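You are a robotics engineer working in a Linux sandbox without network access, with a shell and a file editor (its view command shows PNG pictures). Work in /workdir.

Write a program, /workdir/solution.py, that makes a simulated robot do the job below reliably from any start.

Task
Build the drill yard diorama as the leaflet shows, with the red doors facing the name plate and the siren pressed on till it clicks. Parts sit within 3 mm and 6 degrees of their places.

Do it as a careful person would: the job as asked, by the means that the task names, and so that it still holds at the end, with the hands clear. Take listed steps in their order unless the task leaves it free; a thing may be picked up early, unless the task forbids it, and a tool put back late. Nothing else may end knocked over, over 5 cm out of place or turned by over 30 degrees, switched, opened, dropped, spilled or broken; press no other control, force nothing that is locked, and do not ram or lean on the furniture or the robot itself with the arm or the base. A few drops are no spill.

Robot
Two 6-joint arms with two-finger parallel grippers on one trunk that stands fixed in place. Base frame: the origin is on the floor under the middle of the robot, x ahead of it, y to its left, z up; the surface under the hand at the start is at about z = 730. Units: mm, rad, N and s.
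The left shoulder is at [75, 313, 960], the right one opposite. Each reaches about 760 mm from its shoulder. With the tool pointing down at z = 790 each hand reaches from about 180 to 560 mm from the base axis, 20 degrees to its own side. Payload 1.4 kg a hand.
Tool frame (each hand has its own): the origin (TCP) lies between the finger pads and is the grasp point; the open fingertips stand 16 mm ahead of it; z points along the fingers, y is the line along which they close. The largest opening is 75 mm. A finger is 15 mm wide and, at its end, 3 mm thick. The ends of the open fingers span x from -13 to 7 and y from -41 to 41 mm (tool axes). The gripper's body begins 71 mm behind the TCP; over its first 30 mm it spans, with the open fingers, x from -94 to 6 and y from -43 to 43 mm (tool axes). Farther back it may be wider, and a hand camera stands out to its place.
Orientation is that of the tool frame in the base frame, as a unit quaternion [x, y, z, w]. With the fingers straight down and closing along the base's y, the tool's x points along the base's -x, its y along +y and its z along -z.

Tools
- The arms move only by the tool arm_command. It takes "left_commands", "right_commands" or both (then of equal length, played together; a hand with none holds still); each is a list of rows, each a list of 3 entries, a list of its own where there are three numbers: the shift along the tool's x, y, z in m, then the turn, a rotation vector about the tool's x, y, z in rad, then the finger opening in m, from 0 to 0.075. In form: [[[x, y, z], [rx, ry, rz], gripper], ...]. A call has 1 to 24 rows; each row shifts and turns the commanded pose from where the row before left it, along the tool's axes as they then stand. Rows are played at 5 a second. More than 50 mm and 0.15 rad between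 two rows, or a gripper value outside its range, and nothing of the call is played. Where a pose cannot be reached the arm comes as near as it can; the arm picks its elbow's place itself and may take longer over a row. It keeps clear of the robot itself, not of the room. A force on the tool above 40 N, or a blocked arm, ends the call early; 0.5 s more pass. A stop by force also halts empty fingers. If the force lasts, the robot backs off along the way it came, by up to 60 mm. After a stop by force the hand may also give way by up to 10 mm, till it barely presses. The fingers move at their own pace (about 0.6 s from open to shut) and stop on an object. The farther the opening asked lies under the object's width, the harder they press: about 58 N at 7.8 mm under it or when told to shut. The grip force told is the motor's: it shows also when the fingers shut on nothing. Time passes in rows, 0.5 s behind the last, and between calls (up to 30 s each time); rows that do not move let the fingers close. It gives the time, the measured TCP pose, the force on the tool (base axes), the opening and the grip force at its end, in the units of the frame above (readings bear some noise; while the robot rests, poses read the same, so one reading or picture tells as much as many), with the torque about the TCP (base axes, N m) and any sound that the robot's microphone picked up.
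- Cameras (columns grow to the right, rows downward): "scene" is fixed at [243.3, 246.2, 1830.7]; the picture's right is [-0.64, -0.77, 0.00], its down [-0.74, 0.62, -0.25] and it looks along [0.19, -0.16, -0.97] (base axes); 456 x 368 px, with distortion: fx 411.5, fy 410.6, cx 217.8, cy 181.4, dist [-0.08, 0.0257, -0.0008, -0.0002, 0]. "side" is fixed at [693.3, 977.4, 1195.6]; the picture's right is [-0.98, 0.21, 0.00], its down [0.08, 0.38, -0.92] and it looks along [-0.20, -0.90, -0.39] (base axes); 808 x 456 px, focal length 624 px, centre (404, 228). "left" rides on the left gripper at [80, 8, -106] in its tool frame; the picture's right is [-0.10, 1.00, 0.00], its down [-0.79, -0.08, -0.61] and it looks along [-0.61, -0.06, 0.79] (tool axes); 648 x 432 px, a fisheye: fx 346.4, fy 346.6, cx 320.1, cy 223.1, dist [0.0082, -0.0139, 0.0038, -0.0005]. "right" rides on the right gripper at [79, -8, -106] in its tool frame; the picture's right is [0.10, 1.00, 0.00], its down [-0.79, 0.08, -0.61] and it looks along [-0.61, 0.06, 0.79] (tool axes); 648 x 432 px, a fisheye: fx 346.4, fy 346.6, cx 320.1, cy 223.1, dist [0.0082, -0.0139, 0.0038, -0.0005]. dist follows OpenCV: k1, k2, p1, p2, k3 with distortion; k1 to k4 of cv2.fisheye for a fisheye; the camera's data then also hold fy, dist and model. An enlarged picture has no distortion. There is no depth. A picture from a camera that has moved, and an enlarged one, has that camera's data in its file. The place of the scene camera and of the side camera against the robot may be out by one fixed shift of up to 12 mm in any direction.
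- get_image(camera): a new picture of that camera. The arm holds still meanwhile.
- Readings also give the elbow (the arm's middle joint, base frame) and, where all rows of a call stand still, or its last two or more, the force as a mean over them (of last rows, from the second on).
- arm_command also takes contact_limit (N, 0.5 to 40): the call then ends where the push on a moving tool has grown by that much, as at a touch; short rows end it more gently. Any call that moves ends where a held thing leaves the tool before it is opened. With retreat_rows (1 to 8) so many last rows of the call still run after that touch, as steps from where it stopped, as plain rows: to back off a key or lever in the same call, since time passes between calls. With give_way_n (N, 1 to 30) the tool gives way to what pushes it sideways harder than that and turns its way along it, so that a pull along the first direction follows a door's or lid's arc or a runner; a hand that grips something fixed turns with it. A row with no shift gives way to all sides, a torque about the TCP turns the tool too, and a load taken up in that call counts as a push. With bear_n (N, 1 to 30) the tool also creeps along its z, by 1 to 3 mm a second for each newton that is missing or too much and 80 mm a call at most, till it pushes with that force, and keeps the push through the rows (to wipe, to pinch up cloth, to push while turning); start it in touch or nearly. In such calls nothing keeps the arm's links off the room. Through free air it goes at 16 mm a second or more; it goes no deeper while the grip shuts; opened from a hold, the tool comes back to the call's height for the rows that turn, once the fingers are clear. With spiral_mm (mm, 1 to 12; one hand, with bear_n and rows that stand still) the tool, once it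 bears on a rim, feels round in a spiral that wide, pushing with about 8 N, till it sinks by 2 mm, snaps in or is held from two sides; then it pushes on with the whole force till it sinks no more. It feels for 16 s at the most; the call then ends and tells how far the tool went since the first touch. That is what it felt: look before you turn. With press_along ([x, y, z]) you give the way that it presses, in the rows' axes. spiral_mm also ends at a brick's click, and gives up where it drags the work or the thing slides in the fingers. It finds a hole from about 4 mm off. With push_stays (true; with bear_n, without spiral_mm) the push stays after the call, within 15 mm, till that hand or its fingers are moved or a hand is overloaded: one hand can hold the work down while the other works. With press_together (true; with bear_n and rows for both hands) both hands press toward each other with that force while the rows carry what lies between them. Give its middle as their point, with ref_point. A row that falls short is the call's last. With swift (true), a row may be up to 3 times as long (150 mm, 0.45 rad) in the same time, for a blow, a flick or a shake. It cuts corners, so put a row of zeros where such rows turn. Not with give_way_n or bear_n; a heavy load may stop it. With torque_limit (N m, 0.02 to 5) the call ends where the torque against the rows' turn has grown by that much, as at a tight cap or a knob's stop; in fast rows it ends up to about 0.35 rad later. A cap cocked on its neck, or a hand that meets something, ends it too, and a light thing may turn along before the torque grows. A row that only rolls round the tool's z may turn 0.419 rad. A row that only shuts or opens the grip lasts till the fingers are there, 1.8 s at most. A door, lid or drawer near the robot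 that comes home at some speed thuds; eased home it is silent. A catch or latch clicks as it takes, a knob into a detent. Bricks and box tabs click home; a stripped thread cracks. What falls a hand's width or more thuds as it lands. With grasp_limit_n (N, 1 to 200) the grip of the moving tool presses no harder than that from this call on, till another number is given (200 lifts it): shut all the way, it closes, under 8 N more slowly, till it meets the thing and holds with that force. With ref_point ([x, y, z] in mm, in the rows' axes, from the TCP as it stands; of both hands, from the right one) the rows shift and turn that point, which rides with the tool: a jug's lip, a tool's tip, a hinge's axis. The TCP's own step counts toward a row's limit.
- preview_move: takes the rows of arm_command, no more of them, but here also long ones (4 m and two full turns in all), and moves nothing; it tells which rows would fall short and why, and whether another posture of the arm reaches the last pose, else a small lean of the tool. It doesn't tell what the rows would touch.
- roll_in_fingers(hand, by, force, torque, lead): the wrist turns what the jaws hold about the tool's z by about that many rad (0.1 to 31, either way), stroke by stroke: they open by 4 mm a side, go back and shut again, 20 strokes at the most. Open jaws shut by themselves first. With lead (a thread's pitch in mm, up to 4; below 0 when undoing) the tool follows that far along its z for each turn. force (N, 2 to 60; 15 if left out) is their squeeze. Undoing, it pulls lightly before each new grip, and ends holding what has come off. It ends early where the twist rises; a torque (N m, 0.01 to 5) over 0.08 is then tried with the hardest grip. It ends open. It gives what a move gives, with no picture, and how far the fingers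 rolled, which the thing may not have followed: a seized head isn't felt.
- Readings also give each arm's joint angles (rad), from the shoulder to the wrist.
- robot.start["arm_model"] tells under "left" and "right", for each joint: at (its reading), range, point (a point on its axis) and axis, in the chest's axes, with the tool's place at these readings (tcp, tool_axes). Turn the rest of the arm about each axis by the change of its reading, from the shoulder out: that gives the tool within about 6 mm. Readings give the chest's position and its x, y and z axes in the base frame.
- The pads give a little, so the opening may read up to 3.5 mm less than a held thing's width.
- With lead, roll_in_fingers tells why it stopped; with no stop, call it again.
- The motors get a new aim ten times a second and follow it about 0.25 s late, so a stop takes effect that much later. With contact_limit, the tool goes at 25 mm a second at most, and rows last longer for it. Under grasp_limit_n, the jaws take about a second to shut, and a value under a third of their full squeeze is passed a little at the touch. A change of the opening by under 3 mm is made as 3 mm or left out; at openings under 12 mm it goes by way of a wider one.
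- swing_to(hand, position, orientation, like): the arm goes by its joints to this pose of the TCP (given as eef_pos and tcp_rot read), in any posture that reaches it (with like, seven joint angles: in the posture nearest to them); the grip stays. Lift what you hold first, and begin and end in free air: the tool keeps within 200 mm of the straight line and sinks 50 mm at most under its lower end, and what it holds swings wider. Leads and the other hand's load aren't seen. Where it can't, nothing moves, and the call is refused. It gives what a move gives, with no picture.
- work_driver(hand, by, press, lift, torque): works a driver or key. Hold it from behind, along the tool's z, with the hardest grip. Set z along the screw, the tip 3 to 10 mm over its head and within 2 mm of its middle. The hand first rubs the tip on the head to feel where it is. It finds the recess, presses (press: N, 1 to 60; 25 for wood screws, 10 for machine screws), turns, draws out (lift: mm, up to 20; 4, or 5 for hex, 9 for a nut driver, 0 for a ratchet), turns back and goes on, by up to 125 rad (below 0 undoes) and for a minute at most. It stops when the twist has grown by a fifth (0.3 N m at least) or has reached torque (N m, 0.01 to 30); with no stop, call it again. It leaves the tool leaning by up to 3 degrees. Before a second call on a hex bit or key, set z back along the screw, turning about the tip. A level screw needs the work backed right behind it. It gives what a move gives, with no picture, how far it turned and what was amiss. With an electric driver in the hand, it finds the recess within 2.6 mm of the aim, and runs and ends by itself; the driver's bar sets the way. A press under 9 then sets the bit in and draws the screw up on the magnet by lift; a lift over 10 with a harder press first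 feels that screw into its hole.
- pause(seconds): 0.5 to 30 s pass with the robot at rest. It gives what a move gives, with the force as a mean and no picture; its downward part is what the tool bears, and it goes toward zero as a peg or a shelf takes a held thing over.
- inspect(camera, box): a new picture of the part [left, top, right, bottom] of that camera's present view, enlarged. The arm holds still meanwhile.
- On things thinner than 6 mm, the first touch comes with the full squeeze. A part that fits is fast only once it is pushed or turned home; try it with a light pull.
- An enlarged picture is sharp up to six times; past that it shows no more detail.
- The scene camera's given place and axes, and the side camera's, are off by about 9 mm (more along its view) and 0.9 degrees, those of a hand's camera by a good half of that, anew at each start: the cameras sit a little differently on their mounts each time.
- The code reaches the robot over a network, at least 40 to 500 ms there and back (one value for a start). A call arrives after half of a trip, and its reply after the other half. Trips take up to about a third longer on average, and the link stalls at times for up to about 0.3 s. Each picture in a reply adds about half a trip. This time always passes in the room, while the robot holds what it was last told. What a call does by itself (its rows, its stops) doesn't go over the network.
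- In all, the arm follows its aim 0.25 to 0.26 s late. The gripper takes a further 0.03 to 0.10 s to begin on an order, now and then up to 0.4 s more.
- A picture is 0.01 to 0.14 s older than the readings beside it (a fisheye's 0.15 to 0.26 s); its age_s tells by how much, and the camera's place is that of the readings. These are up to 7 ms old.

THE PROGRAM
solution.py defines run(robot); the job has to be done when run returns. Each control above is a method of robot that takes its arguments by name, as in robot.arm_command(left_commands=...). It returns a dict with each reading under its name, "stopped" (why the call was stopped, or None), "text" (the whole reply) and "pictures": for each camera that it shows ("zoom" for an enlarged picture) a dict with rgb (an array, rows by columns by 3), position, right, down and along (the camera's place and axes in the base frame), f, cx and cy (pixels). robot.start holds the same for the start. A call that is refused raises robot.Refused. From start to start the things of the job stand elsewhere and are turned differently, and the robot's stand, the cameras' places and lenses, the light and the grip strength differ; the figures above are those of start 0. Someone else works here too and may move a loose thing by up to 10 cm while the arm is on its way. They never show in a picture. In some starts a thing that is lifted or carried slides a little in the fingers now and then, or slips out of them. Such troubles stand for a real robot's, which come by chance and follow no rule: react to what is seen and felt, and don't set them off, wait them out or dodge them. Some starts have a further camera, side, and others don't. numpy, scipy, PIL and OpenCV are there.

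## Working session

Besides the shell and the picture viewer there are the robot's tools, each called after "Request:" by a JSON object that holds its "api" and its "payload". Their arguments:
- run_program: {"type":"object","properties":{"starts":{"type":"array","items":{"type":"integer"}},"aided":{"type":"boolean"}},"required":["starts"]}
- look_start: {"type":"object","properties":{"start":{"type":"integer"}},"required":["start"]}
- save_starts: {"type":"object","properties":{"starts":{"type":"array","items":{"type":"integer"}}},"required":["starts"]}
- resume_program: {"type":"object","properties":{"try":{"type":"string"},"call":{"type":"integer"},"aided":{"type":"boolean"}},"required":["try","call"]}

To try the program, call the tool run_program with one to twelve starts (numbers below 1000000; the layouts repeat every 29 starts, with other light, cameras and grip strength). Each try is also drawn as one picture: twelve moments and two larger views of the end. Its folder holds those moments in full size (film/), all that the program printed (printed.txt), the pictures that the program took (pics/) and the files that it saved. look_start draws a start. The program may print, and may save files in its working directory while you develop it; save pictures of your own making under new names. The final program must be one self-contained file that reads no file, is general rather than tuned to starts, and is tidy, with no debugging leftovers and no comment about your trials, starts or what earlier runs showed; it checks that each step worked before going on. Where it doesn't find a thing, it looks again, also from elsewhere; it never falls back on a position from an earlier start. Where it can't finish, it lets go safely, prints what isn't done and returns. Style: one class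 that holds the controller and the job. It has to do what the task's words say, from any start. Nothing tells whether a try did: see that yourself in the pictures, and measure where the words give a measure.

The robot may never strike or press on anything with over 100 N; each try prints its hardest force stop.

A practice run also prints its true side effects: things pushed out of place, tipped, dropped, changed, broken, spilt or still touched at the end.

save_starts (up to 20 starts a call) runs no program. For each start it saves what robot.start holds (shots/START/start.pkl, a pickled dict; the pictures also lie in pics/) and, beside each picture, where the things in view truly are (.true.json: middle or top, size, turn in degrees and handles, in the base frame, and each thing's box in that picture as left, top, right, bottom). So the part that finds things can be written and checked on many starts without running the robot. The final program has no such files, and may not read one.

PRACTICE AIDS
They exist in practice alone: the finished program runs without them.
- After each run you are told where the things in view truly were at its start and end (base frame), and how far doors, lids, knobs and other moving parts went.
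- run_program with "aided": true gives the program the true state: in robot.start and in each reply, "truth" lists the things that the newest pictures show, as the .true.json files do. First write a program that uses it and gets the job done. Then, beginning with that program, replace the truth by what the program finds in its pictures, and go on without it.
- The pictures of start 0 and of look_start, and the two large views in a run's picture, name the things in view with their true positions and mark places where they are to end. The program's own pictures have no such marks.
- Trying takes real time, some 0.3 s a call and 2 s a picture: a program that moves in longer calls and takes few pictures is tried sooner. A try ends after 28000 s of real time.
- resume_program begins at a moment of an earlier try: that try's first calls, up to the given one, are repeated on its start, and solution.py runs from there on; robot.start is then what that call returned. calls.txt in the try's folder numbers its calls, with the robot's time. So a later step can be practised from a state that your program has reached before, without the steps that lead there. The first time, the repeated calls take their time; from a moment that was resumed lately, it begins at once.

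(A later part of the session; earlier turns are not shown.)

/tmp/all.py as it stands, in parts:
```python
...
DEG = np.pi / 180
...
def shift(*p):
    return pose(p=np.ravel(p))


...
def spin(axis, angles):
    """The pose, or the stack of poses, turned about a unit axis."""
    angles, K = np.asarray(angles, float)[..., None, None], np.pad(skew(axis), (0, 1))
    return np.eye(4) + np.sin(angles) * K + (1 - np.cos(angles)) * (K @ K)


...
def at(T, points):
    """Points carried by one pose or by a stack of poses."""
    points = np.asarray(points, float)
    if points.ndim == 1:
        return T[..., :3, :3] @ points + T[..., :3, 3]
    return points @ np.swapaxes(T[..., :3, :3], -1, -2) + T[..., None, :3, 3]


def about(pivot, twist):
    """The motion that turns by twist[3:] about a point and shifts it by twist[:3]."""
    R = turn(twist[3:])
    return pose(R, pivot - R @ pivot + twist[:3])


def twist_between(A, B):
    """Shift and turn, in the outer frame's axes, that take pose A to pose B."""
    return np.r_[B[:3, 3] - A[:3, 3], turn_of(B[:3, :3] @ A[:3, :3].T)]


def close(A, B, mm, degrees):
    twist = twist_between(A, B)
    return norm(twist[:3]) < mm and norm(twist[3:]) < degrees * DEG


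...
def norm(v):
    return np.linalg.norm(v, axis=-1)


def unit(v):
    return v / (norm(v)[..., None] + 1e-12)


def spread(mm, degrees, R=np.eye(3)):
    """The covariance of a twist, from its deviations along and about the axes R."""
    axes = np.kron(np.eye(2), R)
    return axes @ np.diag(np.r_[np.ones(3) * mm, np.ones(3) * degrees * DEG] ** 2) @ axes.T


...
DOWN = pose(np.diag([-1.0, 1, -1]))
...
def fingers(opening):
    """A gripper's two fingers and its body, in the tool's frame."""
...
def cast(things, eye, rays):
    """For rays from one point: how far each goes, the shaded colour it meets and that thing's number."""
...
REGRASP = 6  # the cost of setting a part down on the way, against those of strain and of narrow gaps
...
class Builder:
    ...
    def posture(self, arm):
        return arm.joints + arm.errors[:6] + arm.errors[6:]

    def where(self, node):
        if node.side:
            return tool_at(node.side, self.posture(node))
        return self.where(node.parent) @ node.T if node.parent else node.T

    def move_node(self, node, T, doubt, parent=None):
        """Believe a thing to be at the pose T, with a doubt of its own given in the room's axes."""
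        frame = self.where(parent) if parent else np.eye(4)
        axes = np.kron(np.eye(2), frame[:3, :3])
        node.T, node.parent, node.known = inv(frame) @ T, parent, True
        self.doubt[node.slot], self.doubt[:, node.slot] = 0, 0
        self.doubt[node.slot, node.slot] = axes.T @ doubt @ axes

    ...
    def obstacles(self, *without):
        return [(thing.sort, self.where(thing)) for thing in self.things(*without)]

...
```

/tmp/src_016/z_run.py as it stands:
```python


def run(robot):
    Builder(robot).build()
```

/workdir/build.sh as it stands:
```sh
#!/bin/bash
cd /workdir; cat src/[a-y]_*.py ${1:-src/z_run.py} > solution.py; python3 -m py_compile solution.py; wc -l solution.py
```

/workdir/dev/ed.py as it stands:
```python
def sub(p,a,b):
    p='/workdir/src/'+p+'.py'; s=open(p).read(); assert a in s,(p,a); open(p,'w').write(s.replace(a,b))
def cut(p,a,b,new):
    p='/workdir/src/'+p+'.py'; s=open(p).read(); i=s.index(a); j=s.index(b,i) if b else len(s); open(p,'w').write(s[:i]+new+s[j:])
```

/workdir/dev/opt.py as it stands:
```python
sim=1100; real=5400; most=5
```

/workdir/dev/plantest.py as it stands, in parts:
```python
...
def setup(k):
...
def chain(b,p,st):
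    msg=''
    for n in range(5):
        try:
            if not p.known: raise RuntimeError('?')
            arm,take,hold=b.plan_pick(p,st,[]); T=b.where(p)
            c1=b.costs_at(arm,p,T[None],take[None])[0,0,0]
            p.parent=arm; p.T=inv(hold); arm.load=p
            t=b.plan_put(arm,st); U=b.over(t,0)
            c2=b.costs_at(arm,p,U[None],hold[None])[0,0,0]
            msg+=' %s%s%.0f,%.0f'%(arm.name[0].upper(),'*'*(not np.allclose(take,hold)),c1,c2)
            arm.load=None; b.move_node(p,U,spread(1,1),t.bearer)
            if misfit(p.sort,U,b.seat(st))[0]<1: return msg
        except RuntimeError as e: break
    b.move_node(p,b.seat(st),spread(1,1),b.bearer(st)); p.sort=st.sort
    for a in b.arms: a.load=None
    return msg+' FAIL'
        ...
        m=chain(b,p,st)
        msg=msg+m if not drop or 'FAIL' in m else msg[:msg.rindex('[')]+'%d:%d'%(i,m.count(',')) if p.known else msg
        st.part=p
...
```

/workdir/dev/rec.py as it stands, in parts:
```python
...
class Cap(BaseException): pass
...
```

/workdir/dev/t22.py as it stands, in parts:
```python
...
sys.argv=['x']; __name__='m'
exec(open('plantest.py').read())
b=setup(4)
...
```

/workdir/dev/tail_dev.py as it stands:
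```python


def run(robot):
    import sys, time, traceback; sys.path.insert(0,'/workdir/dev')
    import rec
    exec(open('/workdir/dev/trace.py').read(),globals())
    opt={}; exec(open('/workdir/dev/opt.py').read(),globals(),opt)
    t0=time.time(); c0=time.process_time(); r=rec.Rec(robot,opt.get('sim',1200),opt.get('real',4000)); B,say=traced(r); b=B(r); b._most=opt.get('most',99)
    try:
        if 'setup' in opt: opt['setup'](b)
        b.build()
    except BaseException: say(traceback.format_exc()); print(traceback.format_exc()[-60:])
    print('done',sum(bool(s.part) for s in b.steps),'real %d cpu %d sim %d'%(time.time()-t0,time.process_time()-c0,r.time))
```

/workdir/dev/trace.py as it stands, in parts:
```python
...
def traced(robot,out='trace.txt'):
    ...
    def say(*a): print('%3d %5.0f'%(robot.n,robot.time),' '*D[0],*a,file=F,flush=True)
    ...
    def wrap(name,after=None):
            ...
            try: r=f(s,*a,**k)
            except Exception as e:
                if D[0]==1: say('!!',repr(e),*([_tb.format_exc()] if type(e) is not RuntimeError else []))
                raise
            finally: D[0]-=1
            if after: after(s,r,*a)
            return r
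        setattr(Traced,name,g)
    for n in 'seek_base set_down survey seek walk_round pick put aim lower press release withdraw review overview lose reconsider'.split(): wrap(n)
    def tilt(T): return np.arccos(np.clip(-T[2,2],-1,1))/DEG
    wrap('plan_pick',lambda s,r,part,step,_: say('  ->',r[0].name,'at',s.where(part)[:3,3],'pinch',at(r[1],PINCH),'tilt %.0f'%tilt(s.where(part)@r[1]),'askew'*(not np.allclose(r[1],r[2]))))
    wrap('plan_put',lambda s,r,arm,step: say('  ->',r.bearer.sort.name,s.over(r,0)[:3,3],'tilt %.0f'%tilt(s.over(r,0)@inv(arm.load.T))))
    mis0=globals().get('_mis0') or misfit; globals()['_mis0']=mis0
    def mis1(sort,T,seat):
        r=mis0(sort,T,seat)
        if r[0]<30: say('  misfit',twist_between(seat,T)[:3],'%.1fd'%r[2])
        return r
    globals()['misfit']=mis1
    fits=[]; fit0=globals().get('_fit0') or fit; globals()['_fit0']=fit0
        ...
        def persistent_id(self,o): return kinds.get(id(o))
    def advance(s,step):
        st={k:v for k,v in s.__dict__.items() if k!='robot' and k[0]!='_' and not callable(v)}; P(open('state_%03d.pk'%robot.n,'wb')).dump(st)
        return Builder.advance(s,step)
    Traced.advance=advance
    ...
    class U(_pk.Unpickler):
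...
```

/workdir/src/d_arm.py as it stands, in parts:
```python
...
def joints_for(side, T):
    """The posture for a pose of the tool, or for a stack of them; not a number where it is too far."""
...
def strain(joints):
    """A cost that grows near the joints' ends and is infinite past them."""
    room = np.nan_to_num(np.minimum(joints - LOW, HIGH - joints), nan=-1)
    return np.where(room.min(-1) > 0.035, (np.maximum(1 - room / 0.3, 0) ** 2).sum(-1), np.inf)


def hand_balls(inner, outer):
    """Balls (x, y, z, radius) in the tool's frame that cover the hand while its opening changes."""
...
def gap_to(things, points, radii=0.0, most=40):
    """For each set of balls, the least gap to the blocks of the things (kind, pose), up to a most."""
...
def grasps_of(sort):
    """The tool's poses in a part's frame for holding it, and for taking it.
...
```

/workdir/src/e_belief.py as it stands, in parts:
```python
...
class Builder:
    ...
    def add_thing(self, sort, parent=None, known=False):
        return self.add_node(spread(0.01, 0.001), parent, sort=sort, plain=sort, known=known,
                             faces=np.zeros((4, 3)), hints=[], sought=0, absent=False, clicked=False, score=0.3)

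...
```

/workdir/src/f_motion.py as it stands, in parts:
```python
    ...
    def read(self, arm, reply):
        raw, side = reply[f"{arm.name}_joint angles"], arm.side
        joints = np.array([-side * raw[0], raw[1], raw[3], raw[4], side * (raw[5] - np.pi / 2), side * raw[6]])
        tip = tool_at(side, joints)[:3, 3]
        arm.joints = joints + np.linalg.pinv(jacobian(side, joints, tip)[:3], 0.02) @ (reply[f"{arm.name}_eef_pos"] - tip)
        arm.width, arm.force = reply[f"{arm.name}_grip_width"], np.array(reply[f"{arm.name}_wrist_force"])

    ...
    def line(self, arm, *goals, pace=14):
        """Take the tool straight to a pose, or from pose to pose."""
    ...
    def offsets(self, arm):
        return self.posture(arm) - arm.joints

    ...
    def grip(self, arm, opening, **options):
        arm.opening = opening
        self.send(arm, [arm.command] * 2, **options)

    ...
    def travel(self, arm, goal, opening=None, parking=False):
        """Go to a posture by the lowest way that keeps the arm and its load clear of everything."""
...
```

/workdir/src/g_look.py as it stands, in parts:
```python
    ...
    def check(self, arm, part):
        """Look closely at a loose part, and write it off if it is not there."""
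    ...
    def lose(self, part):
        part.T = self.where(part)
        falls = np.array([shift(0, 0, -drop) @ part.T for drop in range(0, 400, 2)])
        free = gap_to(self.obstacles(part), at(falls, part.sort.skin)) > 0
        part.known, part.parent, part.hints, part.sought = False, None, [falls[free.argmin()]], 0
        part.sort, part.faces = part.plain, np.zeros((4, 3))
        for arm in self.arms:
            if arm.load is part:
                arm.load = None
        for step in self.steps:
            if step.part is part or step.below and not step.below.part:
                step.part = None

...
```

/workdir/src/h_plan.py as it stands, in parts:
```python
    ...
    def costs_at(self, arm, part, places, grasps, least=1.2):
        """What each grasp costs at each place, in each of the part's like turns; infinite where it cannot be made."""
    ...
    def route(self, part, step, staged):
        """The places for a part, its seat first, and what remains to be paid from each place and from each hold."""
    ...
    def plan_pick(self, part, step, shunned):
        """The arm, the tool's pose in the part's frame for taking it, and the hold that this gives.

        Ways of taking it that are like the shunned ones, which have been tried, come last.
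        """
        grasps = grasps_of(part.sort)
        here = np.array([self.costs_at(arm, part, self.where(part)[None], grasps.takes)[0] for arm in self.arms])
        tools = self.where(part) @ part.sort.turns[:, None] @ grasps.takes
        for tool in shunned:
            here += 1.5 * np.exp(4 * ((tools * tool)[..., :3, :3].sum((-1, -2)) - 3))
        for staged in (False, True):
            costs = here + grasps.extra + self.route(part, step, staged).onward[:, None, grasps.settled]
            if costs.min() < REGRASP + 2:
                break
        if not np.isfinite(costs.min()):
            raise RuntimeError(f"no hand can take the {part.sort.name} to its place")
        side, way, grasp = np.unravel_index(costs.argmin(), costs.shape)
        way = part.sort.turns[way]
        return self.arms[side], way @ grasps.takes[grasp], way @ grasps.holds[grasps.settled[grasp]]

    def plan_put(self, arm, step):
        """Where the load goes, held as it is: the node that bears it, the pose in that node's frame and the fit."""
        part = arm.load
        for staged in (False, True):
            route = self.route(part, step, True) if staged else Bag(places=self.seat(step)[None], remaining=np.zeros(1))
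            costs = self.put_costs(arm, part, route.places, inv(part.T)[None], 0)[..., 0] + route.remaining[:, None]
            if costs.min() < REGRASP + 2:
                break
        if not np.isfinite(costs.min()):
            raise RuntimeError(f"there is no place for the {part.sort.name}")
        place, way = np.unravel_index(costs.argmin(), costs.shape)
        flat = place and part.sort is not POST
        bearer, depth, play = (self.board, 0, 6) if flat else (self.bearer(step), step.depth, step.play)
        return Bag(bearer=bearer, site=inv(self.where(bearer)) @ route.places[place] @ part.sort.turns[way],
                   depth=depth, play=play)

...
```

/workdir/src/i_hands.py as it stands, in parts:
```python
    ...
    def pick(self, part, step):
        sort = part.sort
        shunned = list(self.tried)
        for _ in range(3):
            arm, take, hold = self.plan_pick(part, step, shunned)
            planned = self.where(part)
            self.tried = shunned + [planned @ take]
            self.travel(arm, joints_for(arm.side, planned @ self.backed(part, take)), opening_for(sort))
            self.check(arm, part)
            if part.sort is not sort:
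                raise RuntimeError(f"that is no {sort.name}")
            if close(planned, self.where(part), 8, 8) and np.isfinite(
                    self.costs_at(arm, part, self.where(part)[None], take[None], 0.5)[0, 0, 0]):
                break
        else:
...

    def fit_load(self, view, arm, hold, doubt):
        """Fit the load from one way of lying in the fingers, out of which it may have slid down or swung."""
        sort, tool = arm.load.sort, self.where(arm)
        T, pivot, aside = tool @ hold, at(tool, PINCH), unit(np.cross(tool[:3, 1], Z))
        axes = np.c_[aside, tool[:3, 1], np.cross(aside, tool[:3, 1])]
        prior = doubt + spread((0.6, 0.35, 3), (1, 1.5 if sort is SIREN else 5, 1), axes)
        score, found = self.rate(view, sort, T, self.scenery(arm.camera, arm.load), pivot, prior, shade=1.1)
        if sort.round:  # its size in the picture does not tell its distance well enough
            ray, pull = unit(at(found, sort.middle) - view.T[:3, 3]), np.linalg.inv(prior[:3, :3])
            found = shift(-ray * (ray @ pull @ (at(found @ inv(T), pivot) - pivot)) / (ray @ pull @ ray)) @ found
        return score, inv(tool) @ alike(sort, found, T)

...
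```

```bash
cd /workdir/dev; cat > e3.py <<'E'
from ed import *
sub('g_look','''        part.T = self.where(part)
        falls = np.array([shift(0, 0, -drop) @ part.T for drop in range(0, 400, 2)])
        free = gap_to(self.obstacles(part), at(falls, part.sort.skin)) > 0
        part.known, part.parent, part.hints, part.sought = False, None, [falls[free.argmin()]], 0
''','''        falls = np.array([shift(0, 0, -drop) for drop in range(0, 400, 2)]) @ self.where(part)
        part.T = falls[(gap_to(self.obstacles(part), at(falls, part.sort.skin)) > 0).argmin()]
        part.known, part.parent, part.hints, part.sought = False, None, [part.T], 0
''')
open('/workdir/src/d_arm.py','a').write('''def pushes_of(sort, T):
    """Ways for a fingertip to push a part: where it meets the part, its own way, and where the part then lies."""
    along, middle, gyration = T[:3, abs(T[2, :3]).argmin()], at(T, sort.middle), 0.7 * sort.radius
    pushes = []
    for yaw, share, length in itertools.product(range(0, 360, 30), (-0.7, 0, 0.7), (20, 45)):
        way = at(spin(Z, yaw * DEG), unit(along * (1, 1, 0)))
        aside = np.cross(Z, way)
        behind = middle + aside * share * np.ptp(at(T, sort.corners) @ aside) / 2 - 100 * way
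        distance = cast([(sort.form, T)], behind, way[None])[0][0]
        if np.isfinite(distance):
            contact, motion = behind + distance * way, np.eye(4)
            for _ in range(8):
                lever = np.cross(Z, at(motion, contact) - at(motion, middle)) / gyration
                slide = np.linalg.solve(np.eye(3) + np.outer(lever, lever), way * length / 8)
                motion = about(at(motion, middle), np.r_[slide, Z * (lever @ slide) / gyration]) @ motion
            pushes.append(Bag(contact=contact, way=way, length=length, place=motion @ T))
    return pushes


# The tool's poses that have the tip of its shut fingers at the origin.
POINTERS = np.array([spin(Z, toward * DEG) @ spin(Y, lean * DEG) @ spin(Z, yaw * DEG) @ DOWN @ shift(0, 0, -15)
                     for lean in (0, 20, 35, 48) for toward in range(0, 360, 30 if lean else 360) for yaw in range(0, 360, 30)])


''')
sub('h_plan','''        """The arm, the tool's pose in the part's frame for taking it, and the hold that this gives.

''','''        """The arm, the tool's pose in the part's frame for taking it, and the hold that this gives, if there are any.

''')
sub('h_plan','''        if not np.isfinite(costs.min()):
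            raise RuntimeError(f"no hand can take the {part.sort.name} to its place")
''','''        if not np.isfinite(costs.min()):
            return None
''')
sub('h_plan','''        for staged in (False, True):
            costs = here + grasps.extra + self.route(part, step, staged).onward[:, None, grasps.settled]
            if costs.min() < REGRASP + 2:
''','''        for staged in (False, True):
            costs = here + grasps.extra + self.route(part, step, staged).onward[:, None, grasps.settled]
            if costs.min() < REGRASP + 2 or not np.isfinite(here.min()):
''')
sub('h_plan','''    def plan_put(self, arm, step):''','''    def plan_shove(self, part, step):
        """The arm, the tool's poses and the push that bring a part to where a hand can take it."""
        sort, T, others = part.sort, self.where(part), self.obstacles(part)
        pushes = pushes_of(sort, T)
        room = gap_to(others, at(np.array([T] + [push.place for push in pushes]), sort.skin) + 3 * Z)
        pushes = [push for push, gap in zip(pushes, room[1:]) if gap > min(room[0], 1) - 1]
        places = np.array([push.place for push in pushes])
        choice = sum(np.exp(-self.costs_at(arm, part, places, grasps_of(sort).holds[::3]) - onward[::3]).sum((1, 2))
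                     for arm, onward in zip(self.arms, self.route(part, step, True).onward))
        costs = norm(places[:, :2, 3] - (330, 0)) / 40 - np.log(choice + 1e-12)
        hand, plans = hand_balls(0, 0), []
        for push, cost in sorted(zip(pushes, costs), key=lambda pair: pair[1]):
            if plans and cost > min(plan[0] for plan in plans):
                break
            for arm, rise in itertools.product(self.arms, (0, 0.6 * (at(T, sort.corners)[:, 2].max() - push.contact[2]))):
                start = shift(push.contact + Z * rise - 11 * push.way) @ POINTERS
                tools = np.array([shift(0, 0, 45) @ start, start, shift((11 + push.length) * push.way) @ start])
                postures = joints_for(arm.side, tools)
                efforts = 0.4 * strain(postures - self.offsets(arm)).sum(0) + 3 * (1 + start[:, 2, 2])
                for stage, place in zip(postures, (T, T, shift(15 * push.way) @ push.place)):
                    left = np.isfinite(efforts)
                    gaps = self.gaps(arm, stage[left], hand, others + [(sort, place)])
                    efforts[left] += np.where(gaps > 2, 2.5 * np.maximum(1 - gaps / 8, 0) ** 2, np.inf)
                if np.isfinite(efforts.min()):
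                    plans.append((cost + efforts.min() + rise / 20, arm, tools[:, efforts.argmin()], push))
        if not plans:
            raise RuntimeError(f"no hand gets at the {sort.name}")
        return min(plans, key=lambda plan: plan[0])[1:]

    def plan_put(self, arm, step):''')
sub('i_hands','''            arm, take, hold = self.plan_pick(part, step, shunned)
            planned = self.where(part)
''','''            plan, planned = self.plan_pick(part, step, shunned), self.where(part)
            if not plan:
                return self.shove(part, step)
            arm, take, hold = plan
''')
sub('i_hands','''    def fit_load(''','''    def shove(self, part, step):
        """Push a part that no hand can take, with the tip of the shut fingers."""
        part.shoved += 1
        if part.shoved > 5:
            raise RuntimeError(f"no hand can take the {part.sort.name} to its place")
        arm, tools, push = self.plan_shove(part, step)
        planned = self.where(part)
        self.travel(arm, joints_for(arm.side, tools[0]), 0)
        self.check(arm, part)
        if close(planned, self.where(part), 8, 8):
            moved = shift((self.where(part) - planned)[:3, 3])
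            above, start, end = moved @ tools
            self.line(arm, above, start)
            self.line(arm, end, pace=6)
            self.move_node(part, moved @ push.place, spread((6, 6, 2), (3, 3, 9)), self.board)
            back = shift(-10 * push.way) @ end
            self.line(arm, back, shift(0, 0, 30) @ back)
            self.grip(arm, 75 * (self.gaps(arm, self.posture(arm)[None], hand_balls(0, 75), self.obstacles())[0] > 8))
            self.check(arm, part)

    def fit_load(''')
sub('e_belief','hints=[], sought=0,','hints=[], sought=0, shoved=0,')
E
python3 e3.py; cd ..; ./build.sh dev/tail_dev.py; cd dev; python3 - <<'E'
s=open('plantest.py').read()
s=s.replace("            arm,take,hold=b.plan_pick(p,st,[]); T=b.where(p)\n","""            plan=b.plan_pick(p,st,[]); T=b.where(p)
            if not plan:
                t0=time.time(); arm,tools,push=b.plan_shove(p,st); tw=twist_between(T,push.place)
                msg+=' <%s %dmm tilt%d z%d: %d,%d,%dd %ds>'%(arm.name[0],push.length,np.arccos(-tools[1][2,2])/DEG,at(tools[1],(0,0,15))[2],*tw[:2],tw[5]/DEG,time.time()-t0); b.move_node(p,push.place,spread(1,1),b.board); continue
            arm,take,hold=plan
""").replace("range(5)","range(7)").replace("msg+=' %s%s%.0f,%.0f'%(arm.name[0].upper(),'*'*(not np.allclose(take,hold)),c1,c2)","msg+=' %s%s%.0f,%.0f'%(arm.name[0].upper(),'*'*(not np.allclose(take,hold)),c1,c2)+('(%d,%d)'%(np.arccos(-(T@take)[2,2])/DEG,np.arccos(-(U@hold)[2,2])/DEG) if abs(T[2,2])<.5 else '')")
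s=s.replace("if not drop or 'FAIL' in m else","if not drop or 'FAIL' in m or '<' in m else").replace("except RuntimeError as e: break","except RuntimeError as e: msg+=' '+str(e)[:14]; break")
open('plantest.py','w').write(s)
E
python3 plantest.py 0 3 20 > /tmp/o1 2>&1 & python3 plantest.py 4 28 17 > /tmp/o2 2>&1; wait; cat /tmp/o1 /tmp/o2
```

```text
1900 solution.py
0  |butt R0,0 |hous <l 45mm tilt35 z766: 9,-43,0d 4s> <l 45mm tilt35 z766: -13,-42,0d 4s> R*1,2 |roof L0,1 |stor L0,0 |stor L0,0 |stor L0,1 |deck L1,1 |sire L2,2 |post R3,3 |post R0,0 21s
3  |butt R0,0 |hous <r 20mm tilt35 z763: 7,9,-13d 3s> <r 20mm tilt35 z763: 13,-1,-11d 3s> <r 20mm tilt35 z763: 10,16,0d 3s> <r 20mm tilt35 z763: 10,16,0d 3s> <r 20mm tilt48 z763: 10,5,-13d 3s> <r 20mm tilt48 z763: 9,16,-6d 3s> <r 20mm tilt48 z763: 15,12,0d 3s> FAIL |roof L*2,1 |stor L0,0 |stor L0,0 |stor L0,0 |deck L1,1 |sire L2,2 |post R3,3 |post R0,0 33s
20  |butt R0,0 |hous R*1,1 R0,0 |roof R0,1 |stor L0,0 |stor L0,0 |stor L0,0 |deck L1,1 |sire L1,2 |post R0,0 |post R0,0 22s
4  |butt R0,0 |hous R0,0 R0,0 |roof L1,1 |stor L0,0 |stor L0,0 |stor L*0,0 |deck L1,1 |sire L0,0(4,4) L1,4(40,45) |post R3,3 |post R0,0 54s
28  |butt R0,0 |hous L*2,1 |roof L1,1 |stor L0,0 |stor L0,0 |stor L0,0 |deck L1,1 |sire L1,1 |post L3,3 |post R0,0 6s
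17  |butt R0,0 |hous R*1,1 |roof R1,1 |stor L0,0 |stor L0,0 |stor L0,0 |deck L0,1 |sire L1,1 |post R1,1 |post R0,0 3s
```

```bash
cd /workdir/dev; cat > t27.py <<'E'
import sys
K=int(sys.argv[1]); sys.argv=['x']; __name__='m'
exec(open('plantest.py').read())
b=setup(K); part=b.parts[1]; st=b.steps[1]; sort=part.sort; T=b.where(part); print(T.round(2),b.where(b.board)[:3,3]); g=grasps_of(sort); print(len(g.holds),len(g.takes))
pushes=pushes_of(sort,T); others=b.obstacles(part)
room = gap_to(others, at(np.array([T] + [push.place for push in pushes]), sort.skin) + 3 * Z); print(room[0])
hand=hand_balls(0,0)
for push,r in zip(pushes,room[1:]):
    out=[]
    for arm,rise in itertools.product(b.arms,(0,.6*(at(T, sort.corners)[:, 2].max() - push.contact[2]))):
        start = shift(push.contact + Z * rise - 11 * push.way) @ POINTERS
        tools = np.array([shift(0, 0, 45) @ start, start, shift((11 + push.length) * push.way) @ start])
        postures = joints_for(arm.side, tools); e=strain(postures).sum(0); n=[np.isfinite(e).sum()]
        for stage, place in zip(postures, (T, T, shift(15 * push.way) @ push.place)):
            left = np.isfinite(e); gaps = b.gaps(arm, stage[left], hand, others + [(sort, place)]); e[left]+=np.where(gaps>2,0,np.inf); n.append(np.isfinite(e).sum())
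        if n[0]: out.append((arm.name[0],int(rise),list(map(int,n))))
    if push.length==45 and any(o[2][-1] for o in out) or push.length==45 and push.way@unit(T[:3,3]-(60,-300,760))<-.7:
        tw=twist_between(T,push.place); c=min((b.costs_at(a,part,push.place[None],g.takes)[0]+g.extra).min() for a in b.arms)
        print((push.contact-T[:3,3]).round(),push.way[:2].round(1),'room %.0f'%r,tw[:2].round(),round(tw[5]/DEG),'c %.1f'%c,out)
E
python3 t27.py 3
```

```text
[[  -0.38   -0.9     0.19  707.61]
 [   0.92   -0.39    0.   -180.02]
 [   0.07    0.18    0.98  735.52]
 [   0.      0.      0.      1.  ]] [512.1 103.  730. ]
858 6346
0.5270344811813175
[ 42. -35.  27.] [-0.4  0.9] room 0 [-25.  29.] 15 c 7.3 [('r', 0, [8, 8, 0, 0]), ('r', 20, [7, 7, 4, 3])]
[ 23. -43.  27.] [-0.4  0.9] room 1 [-17.  42.] 0 c inf [('r', 0, [19, 16, 1, 1]), ('r', 20, [17, 16, 8, 6])]
[  4. -51.  27.] [-0.4  0.9] room 1 [-4. 41.] -15 c inf [('r', 0, [28, 24, 4, 1]), ('r', 20, [26, 25, 12, 3])]
[ 48. -32.  27.] [-0.8  0.6] room 0 [-36.  27.] 0 c 10.7 [('r', 0, [6, 6, 0, 0]), ('r', 20, [5, 5, 4, 3])]
[19. 36. 27.] [-1.   0.1] room -2 [-24.   1.] 30 c 4.6 [('r', 0, [10, 10, 0, 0]), ('r', 20, [9, 9, 0, 0])]
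[36. -4. 27.] [-1.   0.1] room -2 [-45.   6.] 0 c 9.4 [('r', 0, [7, 7, 0, 0]), ('r', 20, [7, 7, 0, 0])]
[ 28. -41.  27.] [-1.   0.1] room 0 [-23.  15.] -27 c inf [('r', 0, [12, 12, 0, 0]), ('r', 20, [10, 10, 2, 0])]
[16. 41. 27.] [-0.9 -0.4] room -2 [-21. -21.] 27 c 4.7 [('r', 0, [10, 10, 0, 0]), ('r', 20, [10, 10, 0, 0])]
[30. 10. 27.] [-0.9 -0.4] room -1 [-42. -17.] 0 c 8.9 [('r', 0, [7, 7, 0, 0]), ('r', 20, [7, 7, 0, 0])]
[ 43. -21.  27.] [-0.9 -0.4] room -2 [-28.   0.] -27 c 10.8 [('r', 0, [6, 6, 0, 0]), ('r', 20, [6, 6, 2, 0])]
[-11.  43.  27.] [-0.6 -0.8] room 1 [ -8. -26.] 28 c 5.3 [('r', 0, [22, 19, 0, 0]), ('r', 20, [22, 21, 3, 0])]
[24. 24. 27.] [-0.6 -0.8] room 1 [-27. -36.] 0 c 9.8 [('r', 0, [10, 10, 0, 0]), ('r', 20, [8, 8, 0, 0])]
[ 42. -17.  27.] [-0.6 -0.8] room 1 [-14. -17.] -30 c 10.1 [('r', 0, [6, 6, 0, 0]), ('r', 20, [6, 6, 1, 0])]
[-25.  37.  27.] [-0.1 -1. ] room 1 [  8. -31.] 25 c 5.5 [('r', 0, [30, 26, 8, 2]), ('r', 20, [30, 28, 15, 4])]
[12. 51. 27.] [-0.1 -1. ] room 1 [ -6. -45.] 0 c 11.0 [('r', 0, [14, 12, 2, 2]), ('r', 20, [12, 12, 7, 7])]
[-32.  35.  27.] [ 0.4 -0.9] room 1 [ 25. -32.] 15 c 7.9 [('r', 0, [36, 31, 15, 5]), ('r', 20, [34, 32, 24, 10])]
[-12.  43.  27.] [ 0.4 -0.9] room 1 [ 17. -42.] 0 c 12.5 [('r', 0, [26, 22, 9, 6]), ('r', 20, [25, 23, 15, 13])]
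[ 7. 51. 27.] [ 0.4 -0.9] room 1 [  4. -38.] -15 c inf [('r', 0, [18, 16, 5, 3]), ('r', 20, [17, 17, 11, 10])]
[-37.  32.  27.] [ 0.8 -0.6] room 1 [ 36. -27.] 0 c inf [('r', 0, [27, 20, 12, 9]), ('r', 20, [27, 25, 16, 15])]
[-1. 47. 27.] [ 0.8 -0.6] room 1 [ 16. -24.] -25 c inf [('r', 0, [9, 7, 1, 0]), ('r', 20, [9, 9, 5, 3])]
[ -8. -36.  27.] [ 1.  -0.1] room 1 [25. -6.] 30 c 5.8 [('r', 0, [14, 8, 3, 2]), ('r', 20, [14, 13, 3, 3])]
[-25.   4.  27.] [ 1.  -0.1] room 1 [45. -6.] 0 c inf [('r', 0, [20, 13, 3, 3]), ('r', 20, [20, 20, 4, 4])]
[ -6. -41.  27.] [0.9 0.4] room 1 [22. 16.] 27 c 7.4 [('r', 0, [13, 6, 2, 1]), ('r', 20, [13, 11, 4, 3])]
[-19. -10.  27.] [0.9 0.4] room 1 [42. 17.] 0 c inf [('r', 0, [19, 11, 3, 2]), ('r', 20, [19, 19, 3, 2])]
[-32.  21.  27.] [0.9 0.4] room 1 [29.  4.] -27 c inf [('r', 0, [22, 12, 5, 3]), ('r', 20, [22, 20, 7, 6])]
[-13. -24.  27.] [0.6 0.8] room 1 [27. 36.] 0 c inf [('r', 0, [21, 15, 4, 3]), ('r', 20, [21, 20, 6, 4])]
[-31.  17.  27.] [0.6 0.8] room 1 [15. 22.] -30 c 11.7 [('r', 0, [24, 16, 4, 3]), ('r', 20, [22, 22, 3, 3])]
[ 35. -37.  27.] [0.1 1. ] room 1 [-7. 26.] 25 c 6.3 [('r', 0, [7, 7, 0, 0]), ('r', 20, [7, 7, 4, 1])]
[ -1. -51.  27.] [0.1 1. ] room 1 [ 6. 45.] 0 c inf [('r', 0, [27, 21, 12, 9]), ('r', 20, [27, 25, 15, 12])]
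```

```bash
cd /workdir/dev; cat > e4.py <<'E'
from ed import *
sub('h_plan','''        places = np.array([push.place for push in pushes])
        choice = sum(np.exp(-self.costs_at(arm, part, places, grasps_of(sort).holds[::3]) - onward[::3]).sum((1, 2))
                     for arm, onward in zip(self.arms, self.route(part, step, True).onward))
''','''        places, grasps = np.array([push.place for push in pushes]), grasps_of(sort)
        some = np.random.permutation(len(grasps.takes))[:1500 // len(sort.turns)]
        choice = sum(np.exp(-self.costs_at(arm, part, places, grasps.takes[some]) - onward[some]).sum((1, 2))
                     for arm, onward in zip(self.arms, grasps.extra + self.route(part, step, True).onward[:, grasps.settled]))
''')
sub('d_arm','(-0.7, 0, 0.7), (20, 45)):','(-0.7, 0, 0.7), (20, 40, 65)):')
E
python3 e4.py; python3 plantest.py 0 3 > /tmp/o1 2>&1 & python3 plantest.py 3 0 > /tmp/o2 2>&1; wait; cat /tmp/o1 /tmp/o2 | cut -c1-150; (timeout 500 python3 plantest.py drop 1 2 5 6 7 > /tmp/o1 2>&1 & timeout 500 python3 plantest.py drop 10 11 12 13 14 > /tmp/o2 2>&1; wait; cat /tmp/o1 /tmp/o2)
```

```text
0  |butt R0,0 |hous <l 65mm tilt48 z766: 7,42,-38d 2s> L*1,1 L0,0 |roof L0,1 |stor L0,0 |stor L0,0 |stor L0,1 |deck L1,1 |sire L2,2 |post R3,3 |post R
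3  |butt R0,0 |hous <r 65mm tilt48 z783: 10,-41,38d 1s> R*1,1 |roof L*2,1 |stor L0,0 |stor L0,0 |stor L0,0 |deck L1,1 |sire L2,2 |post R3,3 |post R0,0
3  |butt R0,0 |hous <r 65mm tilt48 z783: 10,-41,38d 2s> R*1,1 |roof L*2,1 |stor L0,0 |stor L0,0 |stor L0,0 |deck L1,1 |sire L2,2 |post R3,3 |post R0,0
0  |butt R0,0 |hous <l 65mm tilt48 z766: 7,42,-38d 2s> L*1,1 L0,0 |roof L0,1 |stor L0,0 |stor L0,0 |stor L0,1 |deck L1,1 |sire L2,2 |post R3,3 |post R
1  |butt0:1 |hous5:3 |roof[1 343,-63,739] <r 65mm tilt19 z751: -12,63,0d 10s> <l 20mm tilt19 z751: 3,-19,0d 10s> <r 20mm tilt19 z751: -3,19,0d 8s> <l 20mm tilt19 z751: 3,-19,0d 10s> <r 20mm tilt19 z751: -3,19,0d 7s> <l 20mm tilt19 z751: 3,-19,0d 9s> <r 20mm tilt19 z751: -3,19,0d 7s> FAIL |stor2:3 |stor1:2 |stor1:2 |deck0:1 |sire1:4 |post[1 365,-44,739] <l 65mm tilt19 z751: -64,-3,0d 4s> R2,5(29,59) |post0:1 129s
2  |butt1:4 |hous[1 549,-84,739] <r 40mm tilt19 z780: -39,4,0d 14s> <r 20mm tilt0 z765: 12,15,0d 10s> <r 20mm tilt0 z765: 12,15,0d 11s> <r 20mm tilt19 z765: 12,15,0d 13s> <l 65mm tilt35 z765: -34,-30,23d 12s> <r 20mm tilt0 z765: 4,19,0d 8s> <r 20mm tilt19 z765: 10,18,5d 11s> FAIL |roof0:1 |stor5:3 |stor2:3 |stor0:1 |deck2:3 |sire2:3 |post1:2 |post0:1 149s
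5  |butt1:2 |hous4:4 |roof1:3 |stor0:1 |stor2:3 |stor0:1 |deck2:3 |sire2:4 |post1:2 |post[1 427,-184,739] <r 65mm tilt0 z751: -37,-53,0d 2s> R2,4(37,52) 92s
6  |butt0:1 |hous3:4 |roof2:2 |stor1:5 |stor1:2 |stor0:1 |deck2:3 |sire1:2 |post0:1 |post0:1 65s
7  |butt1:2 |hous5:3 |roof2:2 |stor0:1 |stor2:3 |stor1:2 |deck0:1 |sire2:3 |post[1 467,66,753] <r 65mm tilt35 z765: -55,34,0d 4s> L1,3(39,52) |post0:1 59s
10  |butt1:2 |hous0:1 |roof[1 386,-130,739] <r 65mm tilt0 z766: -38,1,-41d 8s> <r 65mm tilt0 z766: -34,16,41d 7s> <r 65mm tilt19 z751: -7,64,0d 6s> <r 40mm tilt19 z751: -4,39,0d 5s> <r 20mm tilt19 z751: -2,19,0d 7s> <l 20mm tilt0 z751: -2,-19,-5d 6s> <r 20mm tilt0 z751: -5,18,5d 7s> FAIL |stor3:4 |stor0:1 |stor1:2 |deck0:1 |sire2:3 |post0:1 |post0:1 92s
11  |butt0:1 |hous5:3 |roof2:2 |stor2:3 |stor2:3 |stor0:1 |deck1:4 |sire1:4 |post[1 414,-222,739] <r 65mm tilt0 z746: -54,-35,0d 4s> R2,4(37,52) |post0:1 91s
12  |butt0:1 |hous[2 536,-104,739] <r 40mm tilt19 z765: -15,26,23d 10s> <l 65mm tilt35 z765: -48,-43,0d 10s> <r 65mm tilt0 z765: -45,5,-23d 9s> <r 65mm tilt19 z765: -67,-6,23d 9s> <r 65mm tilt19 z765: -45,5,-23d 9s> <r 20mm tilt19 z765: -6,18,0d 11s> <r 20mm tilt19 z765: -13,7,-5d 10s> FAIL |roof2:2 |stor4:2 |stor0:1 |stor2:3 |deck0:1 |sire1:2 |post[1 350,108,753] <l 65mm tilt35 z765: -26,40,-31d 4s> L0,3(39,52) |post1:2 107s
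13  |butt1:4 |hous4:2 |roof[1 441,-6,761] <l 40mm tilt19 z788: -22,-19,-21d 8s> R2,1 R0,2(37,52) |stor5:3 |stor1:2 |stor0:1 |deck0:1 |sire1:2 |post1:2 |post0:1 61s
14  |butt0:1 |hous0:1 |roof[1 499,56,761] <l 20mm tilt35 z773: -11,-7,-9d 11s> R2,1 L0,2(45,45) |stor1:3 |stor2:3 |stor1:2 |deck2:3 |sire0:1 |post0:1 |post0:1 51s
```

```bash
cd /workdir/dev; python3 - <<'E'
s=open('tail_dev.py').read()
s=s.replace("    opt={}; exec(","    import os; opt={'start':int(os.getcwd().split('start')[-1])}; exec(").replace("b._most=opt.get('most',99)","b._most=opt.get('most',99); b._upto=opt.get('upto',99)")
s=s.replace("print(traceback.format_exc()[-60:])","print(traceback.format_exc().strip().split('\\n')[-1])")
open('tail_dev.py','w').write(s)
s=open('trace.py').read()
s=s.replace("    def advance(s,step):\n","    def advance(s,step):\n        if sum(bool(x.part) for x in s.steps)>=getattr(s,'_upto',99): raise robot.Cap('upto')\n")
s=s.replace("seek walk_round pick","seek shove walk_round pick")
s=s.replace("wrap('plan_pick',lambda s,r,part,step,_: say(","wrap('plan_shove',lambda s,r,part,step: say('  ->',r[0].name,r[2].contact,r[2].way,r[2].length,'tilt %.0f'%tilt(r[1][1]),'to',at(r[2].place,part.sort.middle)))\n    wrap('plan_pick',lambda s,r,part,step,_: r and say(")
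open('trace.py','w').write(s)
E
cat rec.py; echo "sim=1100; real=5400; most=6; upto={0:2,3:2}.get(start,99)" > opt.py; cd ..; ./build.sh dev/tail_dev.py
```

```text
"""Recording proxy and replay for development."""
import pickle, time, numpy as np, zlib
class Cap(BaseException): pass
class Rec:
    Cap=Cap
    def __init__(s,robot,sim=1200,real=4000):
        s.r=robot; s.start=robot.start; s.Refused=robot.Refused; s.f=open('log.pk','wb'); s.n=0; s.time=0; s.truth={}; s.put(('start',None,robot.start))
        s.sim=sim+s.time; s.real=time.time()+real
    def put(s,x):
        pickle.dump(zlib.compress(pickle.dumps(x),1),s.f); s.f.flush()
        s.time=x[2].get('time',s.time); s.last=x[2]
    def __getattr__(s,name):
        def call(**k):
            if s.time>s.sim or time.time()>s.real: raise Cap('cap')
            r=getattr(s.r,name)(**k); s.n+=1; s.put((name,k,r)); return r
        return call
def load(d):
    f=open(d+'/log.pk','rb'); L=[]
    while True:
        try: L.append(pickle.loads(zlib.decompress(pickle.load(f))))
        except EOFError: return L
1901 solution.py
```

Request:
{"api": "run_program", "payload": {"starts": [4,9,0,3], "aided": true}}

```text
start 4: the program ran to its end; ended at 817 s after 484 calls; force stops 0; side effects: siren is still touched; picture: runs/019_start4/film.png
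truly, at the start (base frame, mm): tower ground storey middle [343.0, 222.0, 768.0], turned -92.0 degrees; tower window storey middle [639.0, 161.0, 765.0], turned -114.0 degrees; tower window storey middle [609.0, 420.0, 768.0], turned 111.0 degrees; tower roof deck middle [380.0, 459.0, 754.0], turned 61.0 degrees; model pump house middle [482.0, -301.0, 763.0], turned 6.0 degrees; pump house roof middle [413.0, -99.0, 752.0], turned 58.0 degrees; model water butt middle [348.0, -208.0, 758.0], turned 165.0 degrees; model lantern post middle [492.0, -217.0, 787.0], turned -90.0 degrees; model lantern post middle [552.0, -217.0, 787.0], turned -90.0 degrees; model siren middle [285.0, -104.0, 740.0], turned -89.0 degrees; diorama base middle [462.0, 103.0, 750.0], turned -90.0 degrees; diorama project board middle [462.0, 103.0, 739.0], turned -90.0 degrees
truly, at the end (base frame, mm): tower ground storey middle [487.0, 175.0, 782.0], turned -90.0 degrees; tower window storey middle [486.0, 175.0, 832.0], turned -90.0 degrees; tower window storey middle [486.0, 174.0, 882.0], turned 90.0 degrees; tower roof deck middle [491.0, 173.0, 994.0], turned 90.0 degrees; model pump house middle [488.0, 75.0, 781.0], turned -90.0 degrees; pump house roof middle [488.0, 74.0, 814.0], turned 90.0 degrees; model water butt middle [496.0, -1.0, 772.0], turned -64.0 degrees; model lantern post middle [492.0, -217.0, 787.0], turned -90.0 degrees; model lantern post middle [552.0, -217.0, 787.0], turned -90.0 degrees; model siren middle [487.0, 174.0, 1011.0], turned 162.0 degrees; diorama base middle [462.0, 103.0, 750.0], turned -90.0 degrees; diorama project board middle [462.0, 103.0, 739.0], turned -90.0 degrees; diorama leaflet middle [781.0, 115.0, 863.0], turned -90.0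 degrees
Setback: the left arm does not reach that far
Setback: the left arm is held back
Setback: the siren is hard to get at
Setback: there is no place for the siren
Setback: there is no place for the siren
Setback: there is no place for the siren
Setback: there is no place for the siren
rec.Cap: setbacks
done 6 real 4098 cpu 231 sim 816

start 9: the program ran to its end; ended at 773 s after 481 calls; force stops 0; side effects: none; picture: runs/019_start9/film.png
truly, at the start (base frame, mm): tower ground storey middle [362.0, 303.0, 768.0], turned -90.0 degrees; tower window storey middle [541.0, 224.0, 768.0], turned 27.0 degrees; tower window storey middle [565.0, 109.0, 768.0], turned -10.0 degrees; tower roof deck middle [335.0, 474.0, 754.0], turned 55.0 degrees; model pump house middle [585.0, -198.0, 765.0], turned 7.0 degrees; pump house roof middle [248.0, -57.0, 752.0], turned 157.0 degrees; model water butt middle [346.0, -236.0, 758.0], turned -166.0 degrees; model lantern post middle [442.0, -217.0, 787.0], turned -90.0 degrees; model lantern post middle [502.0, -217.0, 787.0], turned -90.0 degrees; model siren middle [242.0, 23.0, 739.0], turned 49.0 degrees; diorama base middle [412.0, 103.0, 750.0], turned -90.0 degrees; diorama project board middle [412.0, 103.0, 739.0], turned -90.0 degrees
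truly, at the end (base frame, mm): tower ground storey middle [436.0, 175.0, 782.0], turned -90.0 degrees; tower window storey middle [436.0, 174.0, 832.0], turned 90.0 degrees; tower window storey middle [435.0, 174.0, 882.0], turned 0.0 degrees; tower roof deck middle [435.0, 173.0, 918.0], turned 90.0 degrees; model pump house middle [438.0, 75.0, 781.0], turned -90.0 degrees; pump house roof middle [438.0, 74.0, 814.0], turned -90.0 degrees; model water butt middle [446.0, -1.0, 772.0], turned 74.0 degrees; model lantern post middle [366.0, 211.0, 792.0], turned -166.0 degrees; model lantern post middle [366.0, -5.0, 792.0], turned -59.0 degrees; model siren middle [435.0, 173.0, 936.0], turned -71.0 degrees
Setback: the right arm was stopped: stopped in row 6 (right hand): the held thing left the tool; the commanded pose is now the measured one
The diorama is built.
done 10 real 3617 cpu 118 sim 772

start 0: the program ran to its end; ended at 257 s after 168 calls; force stops 0; side effects: none; picture: runs/019_start0/film.png
truly, at the start (base frame, mm): tower ground storey middle [377.0, 228.0, 768.0], turned -3.0 degrees; tower window storey middle [572.0, 283.0, 768.0], turned 165.0 degrees; tower window storey middle [685.0, 310.0, 766.0], turned -157.0 degrees; tower roof deck middle [451.0, 475.0, 754.0], turned -131.0 degrees; model pump house middle [680.0, 145.0, 766.0], turned -108.0 degrees; pump house roof middle [350.0, -110.0, 752.0], turned -128.0 degrees; model water butt middle [408.0, -292.0, 749.0], turned -163.0 degrees; model lantern post middle [542.0, -217.0, 787.0], turned -90.0 degrees; model lantern post middle [602.0, -217.0, 787.0], turned -90.0 degrees; model siren middle [393.0, 14.0, 748.0], turned -132.0 degrees; diorama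 base middle [512.0, 103.0, 750.0], turned -90.0 degrees; diorama project board middle [512.0, 103.0, 739.0], turned -90.0 degrees
truly, at the end (base frame, mm): tower ground storey middle [377.0, 228.0, 768.0], turned -3.0 degrees; tower window storey middle [572.0, 283.0, 768.0], turned 165.0 degrees; tower window storey middle [685.0, 310.0, 766.0], turned -157.0 degrees; tower roof deck middle [451.0, 475.0, 754.0], turned -131.0 degrees; model pump house middle [538.0, 76.0, 781.0], turned -90.0 degrees; pump house roof middle [350.0, -110.0, 752.0], turned -128.0 degrees; model water butt middle [546.0, 0.0, 772.0], turned 33.0 degrees; model lantern post middle [542.0, -217.0, 787.0], turned -90.0 degrees; model lantern post middle [602.0, -217.0, 787.0], turned -90.0 degrees; model siren middle [393.0, 14.0, 748.0], turned -132.0 degrees; diorama base middle [512.0, 103.0, 750.0], turned -90.0 degrees; diorama project board middle [512.0, 103.0, 739.0], turned -90.0 degrees; diorama leaflet middle [850.0, 108.0, 863.0], turned -87.0 degrees
Setback: the left arm was stopped: stopped in row 19 (left hand): the held thing left the tool; the commanded pose is now the measured one
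rec.Cap: upto
done 2 real 1081 cpu 42 sim 256

start 3: the program ran to its end; ended at 474 s after 278 calls; force stops 0; side effects: none; picture: runs/019_start3/film.png
truly, at the start (base frame, mm): tower ground storey middle [367.0, 245.0, 768.0], turned 140.0 degrees; tower window storey middle [486.0, 325.0, 768.0], turned 23.0 degrees; tower window storey middle [649.0, 397.0, 768.0], turned -76.0 degrees; tower roof deck middle [392.0, 419.0, 754.0], turned -164.0 degrees; model pump house middle [713.0, -180.0, 763.0], turned 113.0 degrees; pump house roof middle [517.0, -112.0, 752.0], turned -90.0 degrees; model water butt middle [366.0, -198.0, 758.0], turned 156.0 degrees; model lantern post middle [542.0, -217.0, 787.0], turned -90.0 degrees; model lantern post middle [602.0, -217.0, 787.0], turned -90.0 degrees; model siren middle [417.0, -68.0, 748.0], turned 35.0 degrees; diorama base middle [512.0, 103.0, 750.0], turned -90.0 degrees; diorama project board middle [512.0, 103.0, 739.0], turned -90.0 degrees
truly, at the end (base frame, mm): tower ground storey middle [367.0, 245.0, 768.0], turned 140.0 degrees; tower window storey middle [486.0, 325.0, 768.0], turned 23.0 degrees; tower window storey middle [649.0, 397.0, 768.0], turned -75.0 degrees; tower roof deck middle [392.0, 419.0, 754.0], turned -164.0 degrees; model pump house middle [538.0, 75.0, 781.0], turned -90.0 degrees; pump house roof middle [517.0, -112.0, 752.0], turned -90.0 degrees; model water butt middle [546.0, -1.0, 772.0], turned -162.0 degrees; model lantern post middle [542.0, -217.0, 787.0], turned -90.0 degrees; model lantern post middle [602.0, -217.0, 787.0], turned -90.0 degrees; model siren middle [417.0, -68.0, 748.0], turned 35.0 degrees; diorama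 base middle [512.0, 103.0, 750.0], turned -90.0 degrees; diorama project board middle [512.0, 103.0, 739.0], turned -90.0 degrees; diorama leaflet middle [850.0, 124.0, 863.0], turned -103.0 degrees
rec.Cap: upto
done 2 real 2329 cpu 64 sim 473
```

```bash
cd /workdir/dev; cat > ov.sh <<'E'
#!/bin/bash
# ov.sh RUN : one-line overview of a trace
grep -E "^ *[0-9]+ +[0-9]+ +(pick|put|seek|walk|review|SEATED|shove|lose|found|lower|press|!!)" /workdir/runs/$1/trace.txt | awk '{s=$3; if(s=="!!"){s="!!"; for(i=5;i<=10;i++) s=s" "$i} else if(s=="lower"){printf "L "; next} else if(s=="put"){printf "put%s ",$1; next} else if (s=="SEATED"){printf "OK@%s | ",$2; next} else s=s" "$4; printf "%s:%s ", $1,s}'; echo
E
chmod +x ov.sh; for s in 4 9 0 3; do echo == $s; ./ov.sh 019_start$s; done
```

```text
== 4
0:seek_base  12:found ('water 25:pick water put35 L OK@89 | 55:pick pump put64 L 74:pick pump put83 L OK@171 | 100:pick roof put109 L L OK@216 | 129:pick ground put137 L OK@251 | 157:pick window put166 L OK@287 | 182:pick window put190 L OK@317 | 202:pick roof put210 L OK@352 | 226:pick siren put236 L L 264:!! left arm does not reach that put265 L L L L L 347:press left 365:!! left arm is held back')  put366 L 389:pick siren 399:!! siren is hard to get at') 400:pick siren put414 L 434:pick siren put445 L 458:press left 472:pick siren 482:lose roof put482 482:!! is no place for the siren') put483 483:!! is no place for the siren') put484 484:!! is no place for the siren') put484 484:!! is no place for the siren') 
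== 9
0:seek_base  11:found ('water 25:pick water put34 L OK@97 | 57:pick pump put67 68:lose pump 68:!! right arm was stopped: stopped in 70:seek pump 72:found ('pump 72:walk_round pump 74:pick pump put82 L 96:pick pump put105 L OK@233 | 117:pick roof put125 L OK@266 | 137:walk_round storey 139:pick ground put147 L OK@309 | 161:pick window put169 L OK@345 | 181:pick window put191 L OK@383 | 205:pick roof put213 L OK@423 | 229:pick siren put241 L 257:press left OK@484 | 269:pick lantern put279 L L L L L OK@661 | 405:pick lantern put415 L 440:pick lantern put449 L OK@750 | 471:review  OK@764 | OK@764 | OK@764 | OK@764 | OK@764 | 
== 0
0:seek_base  12:found ('water 25:pick water put34 L L OK@121 | 94:pick pump 94:shove pump 104:pick pump put113 L 125:pick pump put132 133:lose pump 133:!! left arm was stopped: stopped in 135:seek pump 137:found ('pump 137:walk_round pump 139:pick pump put148 L L OK@256 | 
== 3
0:seek_base  12:found ('water 26:pick water put36 L L 84:pick water put98 L L L 155:pick water put165 L 180:pick water put190 L OK@337 | 211:pick pump 211:shove pump 220:pick pump put231 L 248:pick pump put256 L OK@473 | 
```

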